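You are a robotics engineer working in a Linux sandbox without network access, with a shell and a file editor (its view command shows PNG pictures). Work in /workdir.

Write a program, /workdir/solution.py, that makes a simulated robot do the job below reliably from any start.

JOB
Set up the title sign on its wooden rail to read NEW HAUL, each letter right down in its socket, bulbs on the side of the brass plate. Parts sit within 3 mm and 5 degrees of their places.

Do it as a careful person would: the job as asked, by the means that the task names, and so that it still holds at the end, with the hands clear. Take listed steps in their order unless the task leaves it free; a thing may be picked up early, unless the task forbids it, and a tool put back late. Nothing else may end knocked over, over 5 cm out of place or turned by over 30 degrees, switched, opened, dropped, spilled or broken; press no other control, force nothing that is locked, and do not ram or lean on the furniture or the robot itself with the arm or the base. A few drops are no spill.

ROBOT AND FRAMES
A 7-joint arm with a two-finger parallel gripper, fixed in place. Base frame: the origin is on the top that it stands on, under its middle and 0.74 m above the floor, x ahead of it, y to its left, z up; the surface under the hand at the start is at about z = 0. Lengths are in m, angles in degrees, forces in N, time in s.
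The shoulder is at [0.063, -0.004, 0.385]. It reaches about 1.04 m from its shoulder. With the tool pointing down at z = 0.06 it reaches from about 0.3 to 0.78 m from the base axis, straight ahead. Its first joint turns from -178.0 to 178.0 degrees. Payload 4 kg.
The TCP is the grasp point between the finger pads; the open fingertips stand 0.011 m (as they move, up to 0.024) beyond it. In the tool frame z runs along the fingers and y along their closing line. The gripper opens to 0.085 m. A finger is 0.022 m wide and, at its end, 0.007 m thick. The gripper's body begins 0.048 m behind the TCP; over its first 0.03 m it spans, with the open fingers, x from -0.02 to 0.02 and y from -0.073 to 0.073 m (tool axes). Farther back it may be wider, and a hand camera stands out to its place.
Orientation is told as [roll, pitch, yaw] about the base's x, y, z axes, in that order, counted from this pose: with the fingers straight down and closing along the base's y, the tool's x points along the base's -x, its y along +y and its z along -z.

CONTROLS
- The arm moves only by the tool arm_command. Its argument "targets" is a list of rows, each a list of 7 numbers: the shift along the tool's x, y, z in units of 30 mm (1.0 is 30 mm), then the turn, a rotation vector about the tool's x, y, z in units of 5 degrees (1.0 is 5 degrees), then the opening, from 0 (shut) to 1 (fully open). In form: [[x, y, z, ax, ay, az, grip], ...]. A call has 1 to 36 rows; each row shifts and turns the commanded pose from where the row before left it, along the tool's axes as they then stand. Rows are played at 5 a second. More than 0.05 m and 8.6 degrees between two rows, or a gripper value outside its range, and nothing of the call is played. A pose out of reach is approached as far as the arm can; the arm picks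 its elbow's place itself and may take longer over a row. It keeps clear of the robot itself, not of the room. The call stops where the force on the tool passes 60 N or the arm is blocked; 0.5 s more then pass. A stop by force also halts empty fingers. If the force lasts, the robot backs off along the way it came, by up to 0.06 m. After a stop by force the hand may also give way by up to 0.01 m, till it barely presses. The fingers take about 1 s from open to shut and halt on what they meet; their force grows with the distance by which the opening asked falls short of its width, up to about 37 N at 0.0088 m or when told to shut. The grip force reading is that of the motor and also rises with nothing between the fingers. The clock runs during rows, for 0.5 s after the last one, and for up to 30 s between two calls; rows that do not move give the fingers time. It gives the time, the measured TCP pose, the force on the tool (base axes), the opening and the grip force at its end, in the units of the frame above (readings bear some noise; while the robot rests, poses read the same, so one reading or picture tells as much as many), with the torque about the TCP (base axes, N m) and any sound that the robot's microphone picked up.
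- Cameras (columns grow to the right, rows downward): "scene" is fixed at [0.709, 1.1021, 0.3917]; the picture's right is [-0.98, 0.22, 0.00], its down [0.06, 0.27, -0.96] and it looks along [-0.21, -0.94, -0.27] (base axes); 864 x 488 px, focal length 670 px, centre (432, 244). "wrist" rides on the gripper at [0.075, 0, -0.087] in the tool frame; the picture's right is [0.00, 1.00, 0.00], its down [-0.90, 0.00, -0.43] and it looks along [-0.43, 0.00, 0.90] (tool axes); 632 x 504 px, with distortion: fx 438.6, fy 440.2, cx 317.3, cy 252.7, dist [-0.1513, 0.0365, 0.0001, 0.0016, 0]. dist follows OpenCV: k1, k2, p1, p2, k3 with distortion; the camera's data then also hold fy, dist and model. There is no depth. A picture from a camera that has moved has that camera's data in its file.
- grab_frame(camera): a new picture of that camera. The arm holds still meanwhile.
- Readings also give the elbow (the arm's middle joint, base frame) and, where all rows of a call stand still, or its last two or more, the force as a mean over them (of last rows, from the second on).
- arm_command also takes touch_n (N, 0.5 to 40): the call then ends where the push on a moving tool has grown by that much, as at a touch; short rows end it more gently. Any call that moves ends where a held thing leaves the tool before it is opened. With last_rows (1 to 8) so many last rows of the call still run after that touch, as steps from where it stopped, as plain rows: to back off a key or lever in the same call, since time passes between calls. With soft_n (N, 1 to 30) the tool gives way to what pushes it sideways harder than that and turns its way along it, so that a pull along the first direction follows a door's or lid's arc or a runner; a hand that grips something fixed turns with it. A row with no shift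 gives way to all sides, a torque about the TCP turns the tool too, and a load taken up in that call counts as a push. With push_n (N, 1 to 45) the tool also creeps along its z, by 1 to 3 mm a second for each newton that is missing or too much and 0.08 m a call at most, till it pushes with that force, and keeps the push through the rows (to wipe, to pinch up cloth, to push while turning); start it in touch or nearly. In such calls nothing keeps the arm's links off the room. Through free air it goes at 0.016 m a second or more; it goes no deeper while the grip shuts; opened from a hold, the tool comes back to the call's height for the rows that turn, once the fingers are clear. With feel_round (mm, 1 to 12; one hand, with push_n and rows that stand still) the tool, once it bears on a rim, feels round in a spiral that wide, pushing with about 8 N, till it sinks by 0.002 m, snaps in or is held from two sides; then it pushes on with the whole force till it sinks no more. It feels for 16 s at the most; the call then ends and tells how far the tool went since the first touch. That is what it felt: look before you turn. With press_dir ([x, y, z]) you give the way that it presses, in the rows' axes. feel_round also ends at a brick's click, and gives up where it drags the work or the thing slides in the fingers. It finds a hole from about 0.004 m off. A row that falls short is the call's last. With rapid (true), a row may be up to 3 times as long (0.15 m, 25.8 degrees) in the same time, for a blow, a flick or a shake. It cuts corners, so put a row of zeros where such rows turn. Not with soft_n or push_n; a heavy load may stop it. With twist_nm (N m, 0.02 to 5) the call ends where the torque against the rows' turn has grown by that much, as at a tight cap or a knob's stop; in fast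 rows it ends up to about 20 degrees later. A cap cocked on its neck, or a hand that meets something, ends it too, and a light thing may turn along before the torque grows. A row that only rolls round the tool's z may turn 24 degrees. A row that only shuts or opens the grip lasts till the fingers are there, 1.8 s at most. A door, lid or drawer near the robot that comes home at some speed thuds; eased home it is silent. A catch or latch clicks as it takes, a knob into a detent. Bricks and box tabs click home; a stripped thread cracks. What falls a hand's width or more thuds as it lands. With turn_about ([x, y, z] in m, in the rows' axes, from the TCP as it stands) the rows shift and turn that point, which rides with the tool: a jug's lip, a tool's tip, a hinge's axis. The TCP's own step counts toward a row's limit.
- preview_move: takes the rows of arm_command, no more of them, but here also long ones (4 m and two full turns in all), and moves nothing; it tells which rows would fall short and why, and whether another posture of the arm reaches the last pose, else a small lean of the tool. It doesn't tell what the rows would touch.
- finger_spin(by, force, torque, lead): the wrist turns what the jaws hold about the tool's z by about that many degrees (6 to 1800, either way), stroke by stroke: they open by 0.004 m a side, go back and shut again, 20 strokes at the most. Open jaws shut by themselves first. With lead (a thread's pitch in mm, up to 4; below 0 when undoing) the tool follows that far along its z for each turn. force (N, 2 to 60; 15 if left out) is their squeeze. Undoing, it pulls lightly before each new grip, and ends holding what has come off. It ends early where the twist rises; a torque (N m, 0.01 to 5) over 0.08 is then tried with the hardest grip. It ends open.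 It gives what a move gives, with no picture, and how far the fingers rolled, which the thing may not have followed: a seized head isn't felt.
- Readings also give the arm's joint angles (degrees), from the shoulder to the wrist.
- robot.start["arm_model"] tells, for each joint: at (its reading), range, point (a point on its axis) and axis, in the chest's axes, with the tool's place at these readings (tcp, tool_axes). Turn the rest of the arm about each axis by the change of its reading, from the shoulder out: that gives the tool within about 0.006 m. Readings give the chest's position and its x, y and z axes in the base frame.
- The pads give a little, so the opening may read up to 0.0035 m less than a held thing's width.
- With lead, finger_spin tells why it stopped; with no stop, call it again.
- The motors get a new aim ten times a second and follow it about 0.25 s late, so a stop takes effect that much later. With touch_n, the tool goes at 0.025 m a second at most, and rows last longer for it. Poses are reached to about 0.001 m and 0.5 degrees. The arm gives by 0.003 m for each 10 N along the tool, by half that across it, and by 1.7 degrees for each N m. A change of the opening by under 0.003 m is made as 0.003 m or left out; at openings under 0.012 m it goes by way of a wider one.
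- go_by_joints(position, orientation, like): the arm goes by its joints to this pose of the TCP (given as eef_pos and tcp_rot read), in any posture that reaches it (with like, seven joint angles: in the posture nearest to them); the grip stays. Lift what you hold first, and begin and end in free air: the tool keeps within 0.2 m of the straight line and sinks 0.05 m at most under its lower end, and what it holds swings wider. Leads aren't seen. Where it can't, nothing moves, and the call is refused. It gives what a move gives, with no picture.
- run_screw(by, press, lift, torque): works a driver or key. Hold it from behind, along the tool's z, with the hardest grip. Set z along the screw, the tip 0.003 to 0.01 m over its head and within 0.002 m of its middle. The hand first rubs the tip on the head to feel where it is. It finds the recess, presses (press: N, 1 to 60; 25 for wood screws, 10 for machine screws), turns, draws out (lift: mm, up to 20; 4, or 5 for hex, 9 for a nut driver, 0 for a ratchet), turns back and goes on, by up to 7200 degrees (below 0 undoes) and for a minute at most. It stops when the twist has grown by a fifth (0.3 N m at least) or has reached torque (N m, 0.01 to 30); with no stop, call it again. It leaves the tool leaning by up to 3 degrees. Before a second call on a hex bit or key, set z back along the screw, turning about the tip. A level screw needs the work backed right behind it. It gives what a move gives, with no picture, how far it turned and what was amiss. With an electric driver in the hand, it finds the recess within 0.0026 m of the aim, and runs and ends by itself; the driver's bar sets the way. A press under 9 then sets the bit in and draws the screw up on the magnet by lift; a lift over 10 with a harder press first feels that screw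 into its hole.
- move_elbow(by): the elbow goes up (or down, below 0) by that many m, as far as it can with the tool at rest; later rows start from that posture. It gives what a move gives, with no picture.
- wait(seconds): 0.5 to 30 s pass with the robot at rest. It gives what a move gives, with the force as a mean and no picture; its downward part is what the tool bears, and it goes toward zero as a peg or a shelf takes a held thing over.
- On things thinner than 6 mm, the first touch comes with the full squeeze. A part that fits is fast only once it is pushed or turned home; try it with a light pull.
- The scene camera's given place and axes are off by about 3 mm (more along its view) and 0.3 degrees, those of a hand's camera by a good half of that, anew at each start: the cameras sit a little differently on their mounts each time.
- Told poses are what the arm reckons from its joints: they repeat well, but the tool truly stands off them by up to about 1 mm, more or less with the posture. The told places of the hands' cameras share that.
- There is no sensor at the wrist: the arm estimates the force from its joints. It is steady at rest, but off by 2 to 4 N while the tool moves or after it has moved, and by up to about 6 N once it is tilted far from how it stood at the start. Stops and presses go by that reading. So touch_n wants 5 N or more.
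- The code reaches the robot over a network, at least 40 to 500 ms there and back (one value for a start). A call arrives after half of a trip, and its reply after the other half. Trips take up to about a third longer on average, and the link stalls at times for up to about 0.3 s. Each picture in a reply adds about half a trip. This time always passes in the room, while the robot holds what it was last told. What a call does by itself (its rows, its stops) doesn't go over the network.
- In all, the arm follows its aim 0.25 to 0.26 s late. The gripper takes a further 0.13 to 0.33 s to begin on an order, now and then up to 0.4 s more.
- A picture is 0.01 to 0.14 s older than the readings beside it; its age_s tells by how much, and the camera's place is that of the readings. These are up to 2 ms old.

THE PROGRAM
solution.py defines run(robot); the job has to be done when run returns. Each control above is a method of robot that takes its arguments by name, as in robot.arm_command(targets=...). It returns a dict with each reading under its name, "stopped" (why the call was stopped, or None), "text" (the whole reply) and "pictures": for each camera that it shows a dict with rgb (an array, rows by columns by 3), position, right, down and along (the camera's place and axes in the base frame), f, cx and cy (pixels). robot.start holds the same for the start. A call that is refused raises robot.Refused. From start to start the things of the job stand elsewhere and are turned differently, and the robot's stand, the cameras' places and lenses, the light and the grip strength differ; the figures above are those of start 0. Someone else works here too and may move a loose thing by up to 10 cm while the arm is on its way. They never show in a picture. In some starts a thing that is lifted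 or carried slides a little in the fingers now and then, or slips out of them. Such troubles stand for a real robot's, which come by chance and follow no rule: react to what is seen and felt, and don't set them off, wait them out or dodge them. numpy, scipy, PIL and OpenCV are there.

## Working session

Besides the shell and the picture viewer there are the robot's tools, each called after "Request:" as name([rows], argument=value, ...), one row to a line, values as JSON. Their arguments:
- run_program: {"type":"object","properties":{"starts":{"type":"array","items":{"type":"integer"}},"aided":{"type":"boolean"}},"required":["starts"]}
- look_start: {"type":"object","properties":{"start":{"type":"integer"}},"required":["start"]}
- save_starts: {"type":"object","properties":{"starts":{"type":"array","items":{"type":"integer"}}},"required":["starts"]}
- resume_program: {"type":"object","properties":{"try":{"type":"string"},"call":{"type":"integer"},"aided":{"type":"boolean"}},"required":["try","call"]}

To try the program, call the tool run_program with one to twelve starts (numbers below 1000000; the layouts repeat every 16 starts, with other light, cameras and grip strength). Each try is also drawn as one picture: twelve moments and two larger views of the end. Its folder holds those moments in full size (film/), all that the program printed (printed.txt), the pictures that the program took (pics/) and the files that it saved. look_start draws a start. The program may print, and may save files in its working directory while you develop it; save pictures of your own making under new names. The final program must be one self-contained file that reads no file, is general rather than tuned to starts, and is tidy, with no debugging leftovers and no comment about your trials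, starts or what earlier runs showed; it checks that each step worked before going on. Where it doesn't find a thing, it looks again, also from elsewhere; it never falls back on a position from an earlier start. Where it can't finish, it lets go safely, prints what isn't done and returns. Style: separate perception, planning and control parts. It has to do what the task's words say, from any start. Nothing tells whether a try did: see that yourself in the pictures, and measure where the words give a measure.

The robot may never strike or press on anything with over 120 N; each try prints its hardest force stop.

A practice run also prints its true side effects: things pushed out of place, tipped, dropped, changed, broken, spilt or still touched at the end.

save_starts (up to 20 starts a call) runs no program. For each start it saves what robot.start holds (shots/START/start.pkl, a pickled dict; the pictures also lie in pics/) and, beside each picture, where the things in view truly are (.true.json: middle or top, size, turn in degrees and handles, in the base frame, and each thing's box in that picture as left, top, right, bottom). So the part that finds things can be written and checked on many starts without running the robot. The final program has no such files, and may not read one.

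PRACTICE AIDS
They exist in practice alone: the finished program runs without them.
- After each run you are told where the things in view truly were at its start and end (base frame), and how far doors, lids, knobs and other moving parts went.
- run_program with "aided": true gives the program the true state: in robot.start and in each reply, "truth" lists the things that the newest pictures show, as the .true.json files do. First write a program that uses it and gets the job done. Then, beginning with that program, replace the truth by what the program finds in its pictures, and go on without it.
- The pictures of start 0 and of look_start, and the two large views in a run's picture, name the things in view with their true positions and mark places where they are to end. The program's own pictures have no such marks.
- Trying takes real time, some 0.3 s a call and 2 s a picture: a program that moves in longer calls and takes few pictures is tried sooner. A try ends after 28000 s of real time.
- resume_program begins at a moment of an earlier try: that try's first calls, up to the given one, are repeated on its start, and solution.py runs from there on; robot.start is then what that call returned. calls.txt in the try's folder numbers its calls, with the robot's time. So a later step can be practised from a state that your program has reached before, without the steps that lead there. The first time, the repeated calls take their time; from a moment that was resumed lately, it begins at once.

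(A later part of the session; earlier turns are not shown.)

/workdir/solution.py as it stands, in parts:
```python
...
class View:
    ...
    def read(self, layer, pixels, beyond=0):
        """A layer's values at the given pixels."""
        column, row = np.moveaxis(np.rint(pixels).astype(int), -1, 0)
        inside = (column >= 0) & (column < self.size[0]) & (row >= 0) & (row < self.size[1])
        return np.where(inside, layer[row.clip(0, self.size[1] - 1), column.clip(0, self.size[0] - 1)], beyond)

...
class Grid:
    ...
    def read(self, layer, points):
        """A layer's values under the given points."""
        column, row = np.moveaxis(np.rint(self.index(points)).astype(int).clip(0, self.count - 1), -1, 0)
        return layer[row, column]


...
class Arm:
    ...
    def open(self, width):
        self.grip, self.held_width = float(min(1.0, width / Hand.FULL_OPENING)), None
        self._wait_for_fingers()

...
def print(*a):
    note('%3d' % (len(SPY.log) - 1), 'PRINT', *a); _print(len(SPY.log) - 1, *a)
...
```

Request:
run_program(starts=[95,1009,1095])

```text
start 95: the program ran to its end; ended at 700 s after 329 calls; force stops 0; side effects: none; picture: runs/037_start95/film.png
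truly, at the start (base frame, m): sign rail middle [0.3, 0.493, 0.015], turned -91.0 degrees; red sign letter middle [0.109, 0.324, 0.036], turned 132.0 degrees; orange sign letter middle [0.229, 0.661, 0.036], turned -85.0 degrees; yellow sign letter middle [0.393, 0.529, 0.036], turned 11.0 degrees; green sign letter middle [0.387, 0.37, 0.036], turned 150.0 degrees; teal sign letter middle [0.394, 0.691, 0.036], turned -20.0 degrees; blue sign letter middle [0.136, 0.603, 0.036], turned -81.0 degrees; purple sign letter middle [0.13, 0.486, 0.036], turned 113.0 degrees; pink sign letter middle [0.18, 0.405, 0.036], turned -75.0 degrees; shock mount middle [0.22, 0.22, 0.022], turned -90.0 degrees
truly, at the end (base frame, m): sign rail middle [0.3, 0.492, 0.015], turned -91.0 degrees; red sign letter middle [0.303, 0.669, 0.054], turned -91.0 degrees; orange sign letter middle [0.302, 0.615, 0.054], turned -91.0 degrees; yellow sign letter middle [0.301, 0.561, 0.054], turned -91.0 degrees; green sign letter middle [0.299, 0.477, 0.054], turned -91.0 degrees; teal sign letter middle [0.299, 0.423, 0.054], turned -91.0 degrees; blue sign letter middle [0.298, 0.37, 0.054], turned -91.0 degrees; purple sign letter middle [0.297, 0.315, 0.054], turned -91.0 degrees; pink sign letter middle [0.18, 0.405, 0.036], turned -75.0 degrees; grey sign letter middle [0.38, 0.45, 0.036], turned -85.0 degrees; shock mount middle [0.22, 0.22, 0.022], turned -90.0 degrees; microphone stem middle [0.19, 0.135, 0.023], turned -90.0 degrees; microphone body middle [0.33, 0.155, 0.046], turned -90.0 degrees; microphone capsule middle [0.17, 0.055, 0.009], turned -90.0 degrees; sign leaflet middle [0.564, 0.533, 0.133], turned -90.0 degrees
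truly, parts that move: light switch rocker turns from -7 (shut) to 7 (open) degrees: 7 at the start, 7 to 7 on the way, 7 at the end
2 N: the elbow had to make room
38 N: there was no room to set it down elsewhere
139 W: there was no room to set it down elsewhere
329 The sign reads NEW HAUL.
calls 330 clock 700.2 cpu 115

start 1009: the program ran to its end; ended at 721 s after 316 calls; force stops 0; side effects: none; picture: runs/037_start1009/film.png
truly, at the start (base frame, m): sign rail middle [0.555, 0.151, 0.015], turned -135.0 degrees; red sign letter middle [0.313, 0.197, 0.036], turned 31.0 degrees; orange sign letter middle [0.395, 0.283, 0.036], turned 8.0 degrees; yellow sign letter middle [0.661, 0.096, 0.036], turned 107.0 degrees; green sign letter middle [0.518, -0.004, 0.036], turned -168.0 degrees; teal sign letter middle [0.779, 0.318, 0.036], turned 97.0 degrees; blue sign letter middle [0.655, 0.409, 0.036], turned 20.0 degrees; purple sign letter middle [0.534, 0.288, 0.036], turned -176.0 degrees; grey sign letter middle [0.587, 0.049, 0.036], turned -130.0 degrees; light switch rocker middle [0.555, -0.414, 0.403], turned to 7.0 degrees (shut -7.0, open 7.0); microphone leaflet middle [0.409, -0.381, 0.133], turned -135.0 degrees; shock mount middle [0.311, 0.0, 0.022], turned -135.0 degrees; sign leaflet middle [0.796, 0.006, 0.133], turned -134.0 degrees; microphone base middle [0.222, -0.193, 0.016], turned -135.0 degrees
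truly, at the end (base frame, m): sign rail middle [0.555, 0.15, 0.015], turned -135.0 degrees; red sign letter middle [0.68, 0.275, 0.054], turned -135.0 degrees; orange sign letter middle [0.642, 0.237, 0.054], turned -135.0 degrees; yellow sign letter middle [0.604, 0.199, 0.054], turned -135.0 degrees; green sign letter middle [0.544, 0.14, 0.054], turned -135.0 degrees; teal sign letter middle [0.506, 0.102, 0.054], turned -135.0 degrees; blue sign letter middle [0.468, 0.064, 0.054], turned -135.0 degrees; purple sign letter middle [0.43, 0.026, 0.054], turned -135.0 degrees; pink sign letter middle [0.414, 0.159, 0.036], turned -120.0 degrees; shock mount middle [0.311, 0.0, 0.022], turned -135.0 degrees; grey sign letter middle [0.587, 0.049, 0.036], turned -130.0 degrees; microphone stem middle [0.23, -0.039, 0.023], turned -135.0 degrees; microphone body middle [0.343, -0.124, 0.046], turned -135.0 degrees
truly, parts that move: light switch rocker turns from -7 (shut) to 7 (open) degrees: 7 at the start, 7 to 7 on the way, 7 at the end
27 N: there was no room to set it down elsewhere
124 W: there was no room to set it down elsewhere
316 The sign reads NEW HAUL.
calls 317 clock 720.9 cpu 100

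start 1095: the program ran to its end; ended at 738 s after 333 calls; force stops 0; side effects: none; picture: runs/037_start1095/film.png
truly, at the start (base frame, m): sign rail middle [0.622, 0.226, 0.015], turned -135.0 degrees; red sign letter middle [0.374, 0.215, 0.036], turned -158.0 degrees; orange sign letter middle [0.539, 0.383, 0.036], turned 15.0 degrees; yellow sign letter middle [0.729, 0.182, 0.036], turned -72.0 degrees; green sign letter middle [0.558, 0.004, 0.036], turned 145.0 degrees; teal sign letter middle [0.783, 0.248, 0.036], turned 153.0 degrees; blue sign letter middle [0.588, 0.456, 0.036], turned -132.0 degrees; purple sign letter middle [0.47, 0.331, 0.036], turned 123.0 degrees; pink sign letter middle [0.484, 0.23, 0.036], turned -120.0 degrees; shock mount middle [0.382, 0.071, 0.022], turned -135.0 degrees; microphone stem middle [0.301, 0.032, 0.023], turned -135.0 degrees
truly, at the end (base frame, m): sign rail middle [0.622, 0.226, 0.015], turned -135.0 degrees; red sign letter middle [0.748, 0.351, 0.054], turned -135.0 degrees; orange sign letter middle [0.709, 0.313, 0.054], turned -135.0 degrees; yellow sign letter middle [0.671, 0.274, 0.054], turned -135.0 degrees; green sign letter middle [0.612, 0.215, 0.054], turned -135.0 degrees; teal sign letter middle [0.573, 0.177, 0.054], turned -135.0 degrees; blue sign letter middle [0.536, 0.139, 0.054], turned -135.0 degrees; purple sign letter middle [0.498, 0.1, 0.054], turned -135.0 degrees; pink sign letter middle [0.484, 0.23, 0.036], turned -120.0 degrees; shock mount middle [0.382, 0.071, 0.022], turned -135.0 degrees; grey sign letter middle [0.658, 0.12, 0.036], turned -130.0 degrees; microphone stem middle [0.301, 0.032, 0.023], turned -135.0 degrees; microphone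 body middle [0.414, -0.053, 0.046], turned -135.0 degrees; sign leaflet middle [0.82, 0.038, 0.133], turned -135.0 degrees; microphone capsule middle [0.23, -0.011, 0.009], turned -135.0 degrees
27 N: there was no room to set it down elsewhere
124 W: there was no room to set it down elsewhere
333 The sign reads NEW HAUL.
calls 334 clock 737.8 cpu 108
```

```bash
cd /workdir && cat dev/build.sh && dev/build.sh && grep -c "development hook" solution.py; wc -l solution.py && python -c "import ast;ast.parse(open('solution.py').read());print('ok')" && grep -n -i -E "open\(|imread|imwrite|pickle|np\.load|np\.save|truth|trial|start [0-9]|debug" solution.py; awk 'length>120' solution.py | wc -l
```

```text
#!/bin/bash
cd /workdir; cat src/*.py "$@" > solution.py; python -c "import solution" && wc -l solution.py
2039 solution.py
0
2039 solution.py
ok
504:def rank_by_edges(part, pose, views, trials, screens=(), held=False):
505:    """From a lattice of trial poses near a pose, those that lay the edges on the most contrast, the best first."""
506:    flat = trials.reshape(-1, 4, 4).astype(np.float32)
517:    merit = merit.reshape(trials.shape[:-2])
519:    return trials[peaks][np.argsort(-merit[peaks])]
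694:                trial = nudge(pose @ centre, way * step) @ inverse(centre)
695:                score = sum(patch.score(trial) for patch in patches)
697:                    best, pose = score, trial
791:def best_sighting(letter, trials, views, spread, screens):
792:    """The best sighting from trial poses, or None. Of nearly equal ones the earliest counts."""
793:    sightings = [confirm_letter(letter, pose, views, spread, screens) for pose in trials]
805:    trials = [match_outlines(letter, views, point, UPRIGHT, [0.0])[0] for point in points]
806:    return best_sighting(letter, trials, views, STANDING, screens)
817:    trials = [climb_outline(letter, pose, views, spread_of(1.5, 1.5, 1.5, 4, 4, 4))
820:    return best_sighting(letter, trials, views, ANYHOW, screens)
839:    trials = rank_by_edges(letter, pose, [view], spot @ DRIFTS @ inverse(spot) @ pose, screens)
840:    return max((confirm_letter(letter, trial, [view], spread, screens) for trial in [pose, *trials[:3]]),
913:    trials = rank_by_edges(RAIL, pose, views, pose @ nudges(shifts, shifts, 0, 0, 0, shifts[::4] / 8), screens)
914:    fits = [fit_edges(RAIL, trial, views, spread_of(5, 5, 1.5, 0.2, 0.15, 2), screens, reaches=(4, 3, 2, 2))[:2]
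915:            for trial in (pose, *trials[:2])]
1663:    def open(self, width):
1668:        self.open(release_opening(self.held_width))
1676:            self.open(before)
1866:        self.arm.open(opening)
0
```

```bash
cd /workdir && sed -n 1,420p solution.py
```

```text
"""Sets up the title sign: NEW HAUL on the wooden rail, bulbs towards the brass plate.

Parts of this file: geometry and part models, perception, planning, control, the job.
Poses are 4 x 4 matrices in the base frame, lengths are in m and angles in degrees.
"""
import itertools
from collections import Counter
from contextlib import suppress
from dataclasses import dataclass, field, replace
from functools import lru_cache

import cv2
import numpy as np
from scipy import ndimage
from scipy.spatial import cKDTree
from scipy.spatial.transform import Rotation

MM = 0.001


# ======================================================================================
# Geometry
# ======================================================================================

def shift(x=0.0, y=0.0, z=0.0):
    pose = np.eye(4)
    pose[:3, 3] = x, y, z
    return pose


def turn(x=0.0, y=0.0, z=0.0):
    """The pose of a turn by the rotation vector (x, y, z)."""
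    pose = np.eye(4)
    pose[:3, :3] = cv2.Rodrigues(np.radians(np.array([x, y, z], float)))[0]
    return pose


def inverse(pose):
    result = np.eye(4)
    result[:3, :3] = pose[:3, :3].T
    result[:3, 3] = -pose[:3, :3].T @ pose[:3, 3]
    return result


def carry(pose, points):
    return np.asarray(points) @ pose[:3, :3].T + pose[:3, 3]


def nudge(pose, step):
    """The pose shifted by step[:3] and turned by step[3:], along its own axes."""
    return pose @ shift(*step[:3]) @ turn(*step[3:])


def offset(pose, other):
    """The step that nudges pose onto other."""
    relative = inverse(pose) @ other
    return np.r_[relative[:3, 3], Rotation.from_matrix(relative[:3, :3]).as_rotvec(degrees=True)]


def apart(pose, other):
    """Distance and angle between two poses."""
    step = offset(pose, other)
    return np.linalg.norm(step[:3]), np.linalg.norm(step[3:])


def heading(vector):
    return np.degrees(np.arctan2(vector[1], vector[0]))


def wrap(angle):
    return (angle + 180.0) % 360.0 - 180.0


def unit(vectors):
    return vectors / np.maximum(np.linalg.norm(vectors, axis=-1, keepdims=True), 1e-12)


class Solid:
    """A convex prism: a polygon in the x-z plane, drawn out from y0 to y1."""

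    def __init__(self, polygon, y0, y1):
        polygon = np.asarray(polygon, float)
        self.corners = np.array([(x, y, z) for y in (y0, y1) for x, z in polygon])
        normals, levels = [(0, -1, 0), (0, 1, 0)], [-y0, y1]
        for a, b in zip(polygon, np.roll(polygon, -1, 0)):
            if np.linalg.norm(b - a) > 1e-7:
                normal = unit(np.array([b[1] - a[1], a[0] - b[0]]))
                normal *= np.sign(normal @ (a - polygon.mean(0)))
                normals.append((normal[0], 0, normal[1]))
                levels.append(normal @ a)
        self.normals, self.levels = np.array(normals, float), np.array(levels)

    def crossed(self, eye, points, margin=0.0):
        """How far each sight line from eye to a point runs inside the solid, grown by a margin."""
        lines = points - eye
        rate = lines @ self.normals.T
        rate[np.abs(rate) < 1e-12] = 1e-12
        at = (self.levels + margin - self.normals @ eye) / rate
        enter = np.where(rate < 0, at, 0.0).max(1).clip(0, None)
        leave = np.where(rate > 0, at, 1.0).min(1).clip(None, 1)
        return (leave - enter).clip(0, None) * np.linalg.norm(lines, axis=1)

    def distance(self, points):
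        """A lower bound of each point's distance from the solid, below 0 inside."""
        flat = np.reshape(points, (-1, 3))
        return (self.normals @ flat.T - self.levels[:, None]).max(0).reshape(np.shape(points)[:-1])


def box(x0, x1, y0, y1, z0, z1):
    return Solid([(x0, z0), (x1, z0), (x1, z1), (x0, z1)], y0, y1)


def ring(points):
    return list(zip(points, points[1:] + points[:1]))


def circle(radius, step=30):
    return np.array([carry(turn(z=angle), (radius, 0, 0)) for angle in range(0, 360, step)])


def rectangle(x0, x1, y0, y1, z):
    return ring([(x0, y0, z), (x1, y0, z), (x1, y1, z), (x0, y1, z)])


def prism_edges(polygon, y0, y1):
    return (ring([(x, y0, z) for x, z in polygon]) + ring([(x, y1, z) for x, z in polygon])
            + [((x, y0, z), (x, y1, z)) for x, z in polygon])


def trapezoids(loops):
    """Cuts an outline with holes into level trapezoids."""
    sides = [(a, b) for loop in loops for a, b in ring(loop) if a[1] != b[1]]
    levels = sorted({z for loop in loops for _, z in loop})
    for low, high in zip(levels, levels[1:]):
        cuts = sorted(([a[0] + (b[0] - a[0]) * (z - a[1]) / (b[1] - a[1]) for z in (low, high)]
                       for a, b in sides if min(a[1], b[1]) <= low and max(a[1], b[1]) >= high), key=sum)
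        for left, right in zip(cuts[::2], cuts[1::2]):
            yield [(left[0], low), (right[0], low), (right[1], high), (left[1], high)]


# ======================================================================================
# Part models. A part's x runs the way one reads, its y to the back, its z up.
# ======================================================================================

def mirrored(half):
    return half + [(-x, z) for x, z in reversed(half) if x]


def paired(half):
    return half + [(-x, z) for x, z in half if x]


class Letter:
    """A coloured letter with bulbs on its front, on a black foot. Figures come in mm."""
    HEIGHT, THICKNESS = 72 * MM, 18 * MM
    FOOT_LENGTH, FOOT_WIDTH, FOOT_HEIGHT = 48 * MM, 24 * MM, 16 * MM
    BULB_RADIUS = 2.8 * MM
    MIDDLE = np.array([0, 0, 36 * MM])

    def __init__(self, name, colour, socket, outline, bulbs, grips):
        self.name, self.colour, self.socket = name, colour, socket * MM
        loops = [[(x * MM, z * MM) for x, z in loop] for loop in outline]
        half = self.THICKNESS / 2
        x, y = self.FOOT_LENGTH / 2, self.FOOT_WIDTH / 2
        foot = [(-x, 2 * MM), (x, 2 * MM), (x, self.FOOT_HEIGHT), (-x, self.FOOT_HEIGHT)]
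        self.foot = Solid(foot, -y, y)
        self.strokes = [Solid(piece, -half, half) for piece in trapezoids(loops)]
        self.solids = [self.foot] + self.strokes
        self.pieces = np.array([solid.corners for solid in self.solids])
        self.hull = [box(-x, x, -y, y, 0, self.FOOT_HEIGHT), box(-x, x, -y, half, 0, self.HEIGHT)]
        self.edges = np.array(sum((prism_edges(loop, -half, half) for loop in loops), prism_edges(foot, -y, y)))
        self.bulbs = np.array([(x * MM, -half - 1.8 * MM, z * MM) for x, z in bulbs])
        self.grips = [(x * MM, z * MM) for x, z in grips]
        self.corners = np.unique(np.r_[self.edges.reshape(-1, 3), self.hull[0].corners], axis=0)
        self.surface = np.array(list(itertools.product(np.linspace(-x, x, 5), (-y, y), np.linspace(0, self.HEIGHT, 5))))
        self.seat = shift(self.socket, 0, Rail.HEIGHT - Rail.SOCKET_DEPTH)


class Rail:
    LENGTH, WIDTH, HEIGHT = 430 * MM, 70 * MM, 30 * MM
    SOCKET_LENGTH, SOCKET_WIDTH, SOCKET_DEPTH = 49.2 * MM, 25.2 * MM, 12 * MM
    MIDDLE = np.array([0, 0, 15 * MM])
    name = "rail"

    def __init__(self, sockets):
        x, y, top, floor = self.LENGTH / 2, self.WIDTH / 2, self.HEIGHT, self.HEIGHT - self.SOCKET_DEPTH
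        dx, dy = self.SOCKET_LENGTH / 2, self.SOCKET_WIDTH / 2
        edges = prism_edges([(-x, 3 * MM), (x, 3 * MM), (x, top), (-x, top)], -y, y)
        for at in sockets:
            edges += rectangle(at - dx, at + dx, -dy, dy, top) + rectangle(at - dx, at + dx, -dy, dy, floor)
            edges += rectangle(at - 12 * MM, at + 12 * MM, -4 * MM, 4 * MM, floor + 0.3 * MM)
        self.edges = np.array(edges)
        walls = np.array([-x] + [at + side for at in sockets for side in (-dx, dx)] + [x]).reshape(-1, 2)
        self.solids = [box(-x, x, -y, y, 3 * MM, floor), box(-x, x, -y, -dy, floor, top),
                       box(-x, x, dy, y, floor, top)] + [box(a, b, -dy, dy, floor, top) for a, b in walls]
        self.hull = [box(-x, x, -y, y, 0, top)]
        self.contacts = np.array([(at, 0, floor) for at in sockets])


class Hand:
    """The gripper's shape at an opening, in the tool frame."""
    FULL_OPENING = 85 * MM
    CAMERA, CAMERA_SLANT = np.array([75, 0, -87]) * MM, 25.5

    def __init__(self, opening):
        h = opening / MM / 2
        tip = np.sqrt(57.1 ** 2 - (h - 5.5) ** 2) - 33.1
        finger = [(11, [(h, tip), (h + 7, tip), (h + 7, tip - 38), (h, tip - 38)]),
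                  (8, [(h + 7, tip - 3), (h + 14, tip - 6), (h + 18, tip - 38), (h + 7, tip - 38)]),
                  (20, [(h + 1, tip - 39), (h + 18, tip - 36), (40, -90), (6, -90)]),
                  (14, [(h + 14, tip - 39), (h + 34, tip - 40), (72, -82), (40, -90)])]
        links = [(depth, [(side * y, z) for y, z in corners]) for depth, corners in finger for side in (-1, 1)]
        self.tip = tip * MM
        self.pieces = np.array([[(x, y, z) for x in (-depth, depth) for y, z in corners]
                                for depth, corners in links]) * MM
        self.hull = [box(*np.c_[pad.min(0), pad.max(0)].ravel()) for pad in self.pieces[:2]]
        points = [(x, *point) for depth, corners in links for x in (-depth, 0, depth) for a, b in ring(corners)
                  for point in np.linspace(a, b, 2 + int(np.hypot(*np.subtract(a, b)) / 11))[1:]]
        for z, radius in ((-80, 25), (-103, 39), (-137, 49), (-180, 49), (-230, 49), (-300, 52)):
            points += [(radius * np.cos(a), radius * np.sin(a), z) for a in np.radians(range(0, 360, 24))]
        points += itertools.product((58, 78, 98), (-16, 0, 16), (-80, -100, -120))
        points += itertools.product((-58, -35), (-16, 0, 16), (-83, -121))
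        points += itertools.product((-20, 0, 20), (-12, 0, 12), (-62,))
        self.surface = np.array(points) * MM


COLUMN = [(16.5, z) for z in (21.5, 36.3, 51, 65.7)]
LEFT_COLUMN = [(-x, z) for x, z in COLUMN]
WORD = [
    Letter("N", "red", -177,
           [[(-22, 16), (-11, 16), (-11, 53), (11, 16), (22, 16), (22, 72), (11, 72), (11, 36), (-11, 72), (-22, 72)]],
           paired(COLUMN) + [(-5, 51.3), (5, 35.5)], [(0, 55), (-8, 57), (9, 57)]),
    Letter("E", "orange", -123,
           [[(-22, 16), (21, 16), (21, 27), (-11, 27), (-11, 38.5), (15, 38.5), (15, 49.5), (-11, 49.5),
             (-11, 61.3), (21, 61.3), (21, 72), (-22, 72)]],
           LEFT_COLUMN + [(-1, 66), (14, 66), (3, 44), (-1, 21.5), (14, 21.5)], [(0, 57), (-9, 57), (7, 57)]),
    Letter("W", "yellow", -69, [mirrored([(0, 40.8), (6, 16), (16, 16), (23, 72), (13, 72), (9, 39.5), (4.5, 58)])],
           paired([(17, 66), (14.6, 45), (11, 23), (0, 51)]), [(0, 55), (-9, 57), (9, 57)]),
    Letter("H", "green", 15, [mirrored([(11, 38.5), (11, 16), (22, 16), (22, 72), (11, 72), (11, 49.5)])],
           paired(COLUMN + [(0, 44)]), [(-6, 55), (6, 55), (-11, 57), (11, 57)]),
    Letter("A", "teal", 69,
           [mirrored([(7.8, 28.3), (11.2, 16), (22, 16), (7, 72)]), mirrored([(5.2, 38.2), (0, 58.4)])],
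           paired([(0, 65.5), (6, 53.5), (10, 38), (0, 32.5), (15, 21.5)]),
           [(0, 55), (-6, 55), (6, 55), (-9, 40), (9, 40)]),
    Letter("U", "blue", 123, [mirrored([(13, 16), (22, 25), (22, 72), (11, 72), (11, 27)])],
           paired([(16.5, 65.5), (16.5, 49.5), (16.5, 33.5), (7, 21)]), [(-12, 55), (12, 55)]),
    Letter("L", "purple", 177, [[(-22, 16), (20, 16), (20, 27), (-11, 27), (-11, 72), (-22, 72)]],
           LEFT_COLUMN + [(-1, 21.5), (14, 21.5)], [(-12, 55), (-16, 57), (-16, 42)]),
]
RAIL = Rail([letter.socket for letter in WORD])


# ======================================================================================
# Perception: pictures
# ======================================================================================

# Colours are told by their tint, log(red / green) and log(blue / green), counted from the table's.
TABLE_TINT = np.array([0.14, -0.28])
TINTS = {
    "wood": [(-0.06, 0.2), (0.14, 0.18), (0.35, 0), (0.6, -0.3), (0.3, -0.5), (0.13, -0.2), (0.04, 0)],
    "table": [(-0.1, 0.13), (-0.03, 0.13), (0.05, 0.02), (0.1, -0.08), (0.08, -0.17), (-0.02, -0.17)],
    "red": [(0.38, 0.05), (0.62, 0.14), (0.62, 0.28), (3, 0.3), (3, -0.8), (0.9, -0.35), (0.45, -0.08)],
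    "orange": [(0.24, -0.03), (0.33, 0), (0.75, -0.5), (1.2, -3), (0.45, -3), (0.31, -0.5)],
    "yellow": [(-0.04, -0.25), (0.08, -0.25), (0.18, -0.4), (0.35, -3), (-0.1, -3)],
    "green": [(-0.28, 0), (-0.15, -0.15), (-1.5, -3), (-3, -1.1)],
    "teal": [(-0.35, 0.05), (-0.35, 0.27), (-3, 0.55), (-3, -0.45)],
    "blue": [(-0.1, 0.47), (-0.3, 0.37), (-3, 1.2), (-1.5, 2.5), (-0.15, 0.9)],
    "purple": [(-0.02, 0.45), (0.16, 0.3), (0.4, 0.58), (1.2, 1.6), (1.2, 3), (0.2, 1.6)],
    "pink": [(0.2, 0.2), (0.38, 0.09), (0.6, 0.16), (0.6, 0.3), (0.9, 0.5), (0.8, 0.7), (0.25, 0.4)],
}
KINDS = ["hidden", "other", "dark"] + list(TINTS)
HIDDEN, OTHER, DARK, WOOD, TABLE = range(5)


@lru_cache(maxsize=None)
def tint_chart():
    """The kind of thing that has each tint, from -3 to 3 in hundredths."""
    chart = np.full((601, 601), OTHER, np.uint8)
    for kind, outline in TINTS.items():
        cv2.fillPoly(chart, [np.int32(np.array(outline) * 100 + 300.5)], KINDS.index(kind))
    return chart


def table_colour(tints, values, like=None):
    """The table's tint and brightness from those of a picture's pixels; like is an earlier view of that camera.

    Paper is paler than the table, so of the bright colours that fill a good part of the picture the warmest counts.
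    """
    tint, level, reach = (like.tint, like.level, 0.14) if like else (TABLE_TINT, np.percentile(values, 90), 0.4)
    tints, values, least = tints[values > level / 2], values[values > level / 2], 0.04 * len(values)
    steps = np.arange(-reach, reach + 0.01, 0.02)
    counts = np.histogram2d(*(tints - tint).T, bins=(steps, steps))[0]
    counts = ndimage.gaussian_filter(counts, 1, mode="constant")
    nearby = ndimage.convolve(counts, np.ones((5, 5)), mode="constant")
    peaks = (counts == ndimage.maximum_filter(counts, 5)) & (nearby > least)
    if not peaks.any():
        return tint, level
    tint = tint + 0.01 + max(steps[np.argwhere(peaks)], key=lambda peak: peak[0] - peak[1])
    for _ in range(2):
        alike = np.abs(tints - tint).max(1) < 0.08
        tint, level = np.median(tints[alike], 0), np.median(values[alike])
    return tint, level


class View:
    """A picture without distortion, with its camera's pose and the kind of thing at each pixel."""

    def __init__(self, picture, tool=None, opening=None, error=(0, 0, 0), like=None):
        height, width = picture["rgb"].shape[:2]
        border = 40 if "dist" in picture else 0
        self.size = width + 2 * border, height + 2 * border
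        self.focal, self.centre = picture["f"], np.array(self.size) / 2
        lens = np.array([[self.focal, 0, picture["cx"] - 0.5],
                         [0, picture.get("fy", self.focal), picture["cy"] - 0.5], [0, 0, 1]])
        self.pinhole = np.array([[self.focal, 0, self.centre[0]], [0, self.focal, self.centre[1]], [0, 0, 1]])
        u, v = cv2.initUndistortRectifyMap(lens, np.array(picture.get("dist", [0.0] * 5)), None, self.pinhole,
                                           self.size, cv2.CV_32FC1)
        self.image = cv2.remap(picture["rgb"].astype(np.float32), u, v, cv2.INTER_CUBIC,
                               borderMode=cv2.BORDER_REPLICATE).clip(0, 255)
        self.pose = shift(*picture["position"])
        axes = np.array([picture["right"], picture["down"], picture["along"]]).T
        self.pose[:3, :3] = Rotation.from_matrix(axes).as_matrix()
        self.tool = tool
        self.correct(error)
        self.outside = (u < 2) | (u > width - 3) | (v < 2) | (v > height - 3)
        self.hand = None if tool is None else Hand(opening)
        self.hidden = self.outside if tool is None else self.outside | self.cover(carry(tool, self.hand.pieces), 3)
        self.tint, self.level, self.bare_kinds = self._classify(like)
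        self.kinds = np.where(self.hidden, HIDDEN, self.bare_kinds).astype(np.uint8)

    def correct(self, error):
        """Allows for a camera that sees things off their places by an error along its own axes."""
        self.pose = self.pose @ inverse(shift(*error))
        self.eye = self.pose[:3, 3]

    def _classify(self, like):
        smooth = cv2.GaussianBlur(self.image, (0, 0), 0.9) + 3
        tint, value = np.log(smooth[..., [0, 2]] / smooth[..., [1]]), smooth.max(2)
        table_tint, level = table_colour(tint[~self.hidden][::3], value[~self.hidden][::3], like)
        tint, value = tint - table_tint, value / level
        cell = np.int32(tint.clip(-2.9, 2.9) * 100 + 300.5)
        kinds = tint_chart()[cell[..., 1], cell[..., 0]]
        reddish = (kinds == KINDS.index("red")) | (kinds == KINDS.index("orange"))
        kinds[reddish & (value < 0.6) & (np.linalg.norm(tint, axis=2) < 0.7)] = WOOD
        kinds[(kinds == WOOD) & (value > 0.9)] = OTHER
        kinds[value < np.choose(kinds.clip(WOOD - 1, TABLE + 1) - WOOD + 1, (0.4, 0.18, 0.3, 0.13))] = DARK
        kinds[self.outside] = HIDDEN
        return table_tint, level, kinds

    def texture(self):
        """The products xx, xy and yy of the picture's slopes, with the dark parts brought up."""
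        smooth = cv2.GaussianBlur(np.sqrt(self.image * np.float32(self.level)), (0, 0), 1.5)
        y, x = np.gradient(smooth, axis=(0, 1))
        return np.dstack([(x * x).sum(2), (x * y).sum(2), (y * y).sum(2)])

    def project(self, points):
        local = carry(inverse(self.pose), points)
        return self.centre + self.focal * local[..., :2] / np.maximum(local[..., 2:], 5 * MM)

    def scale(self, point):
        """Pixels per m at a point."""
        return self.focal / max((point - self.eye) @ self.pose[:3, 2], 5 * MM)

    def ground(self, pixel, z):
        """Where a pixel's sight line comes down to the height z."""
        ray = self.pose[:3, :3] @ np.r_[(pixel - self.centre) / self.focal, 1]
        return self.eye + ray * (z - self.eye[2]) / min(ray[2], -1e-3)

    def cover(self, pieces, grow=0):
        """The pixels that convex pieces, given by their corners, cover."""
        mask = paint(np.zeros(self.size[::-1], np.uint8), self.project(pieces))
        return cv2.dilate(mask, np.ones((2 * grow + 1, 2 * grow + 1), np.uint8)).astype(bool)

    def read(self, layer, pixels, beyond=0):
        """A layer's values at the given pixels."""
        column, row = np.moveaxis(np.rint(pixels).astype(int), -1, 0)
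        inside = (column >= 0) & (column < self.size[0]) & (row >= 0) & (row < self.size[1])
        return np.where(inside, layer[row.clip(0, self.size[1] - 1), column.clip(0, self.size[0] - 1)], beyond)

    def hide(self, pieces):
        self.hidden = self.hidden | self.cover(pieces, 4)
        self.kinds[self.hidden] = HIDDEN

    def mapping(self, grid, z):
        """The homography from the cells of a grid at the height z to pixels."""
        plane = np.array([[grid.cell, 0, grid.corner[0]], [0, grid.cell, grid.corner[1]], [0, 0, z], [0, 0, 1]])
        return self.pinhole @ (inverse(self.pose) @ plane)[:3]

    def from_above(self, layer, grid, z):
        """A layer as it lies on a grid at the height z."""
        mapping, steps = self.mapping(grid, z), np.arange(grid.count)
        result = cv2.warpPerspective(layer, mapping, (grid.count,) * 2, flags=cv2.INTER_NEAREST | cv2.WARP_INVERSE_MAP)
        return result * (mapping[2, 0] * steps + mapping[2, 1] * steps[:, None] + mapping[2, 2] > 0.02)


class Grid:
    """Square cells over the table; rows run along y and columns along x."""

    def __init__(self, centre, side, cell):
        self.cell, self.count = cell, int(side / cell)
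        self.corner = np.asarray(centre[:2]) - side / 2

    def index(self, points):
        return (np.asarray(points)[..., :2] - self.corner) / self.cell

    def point(self, row, column):
        return self.corner + self.cell * np.stack([column, row], -1)

    def read(self, layer, points):
        """A layer's values under the given points."""
        column, row = np.moveaxis(np.rint(self.index(points)).astype(int).clip(0, self.count - 1), -1, 0)
        return layer[row, column]


def paint(canvas, outlines, value=1):
    """Fills the convex hull of each set of pixels."""
    for outline in np.int32(np.clip(outlines, -9999, 9999) * 16):
        cv2.fillConvexPoly(canvas, cv2.convexHull(outline), value, cv2.LINE_8, 4)
    return canvas
```

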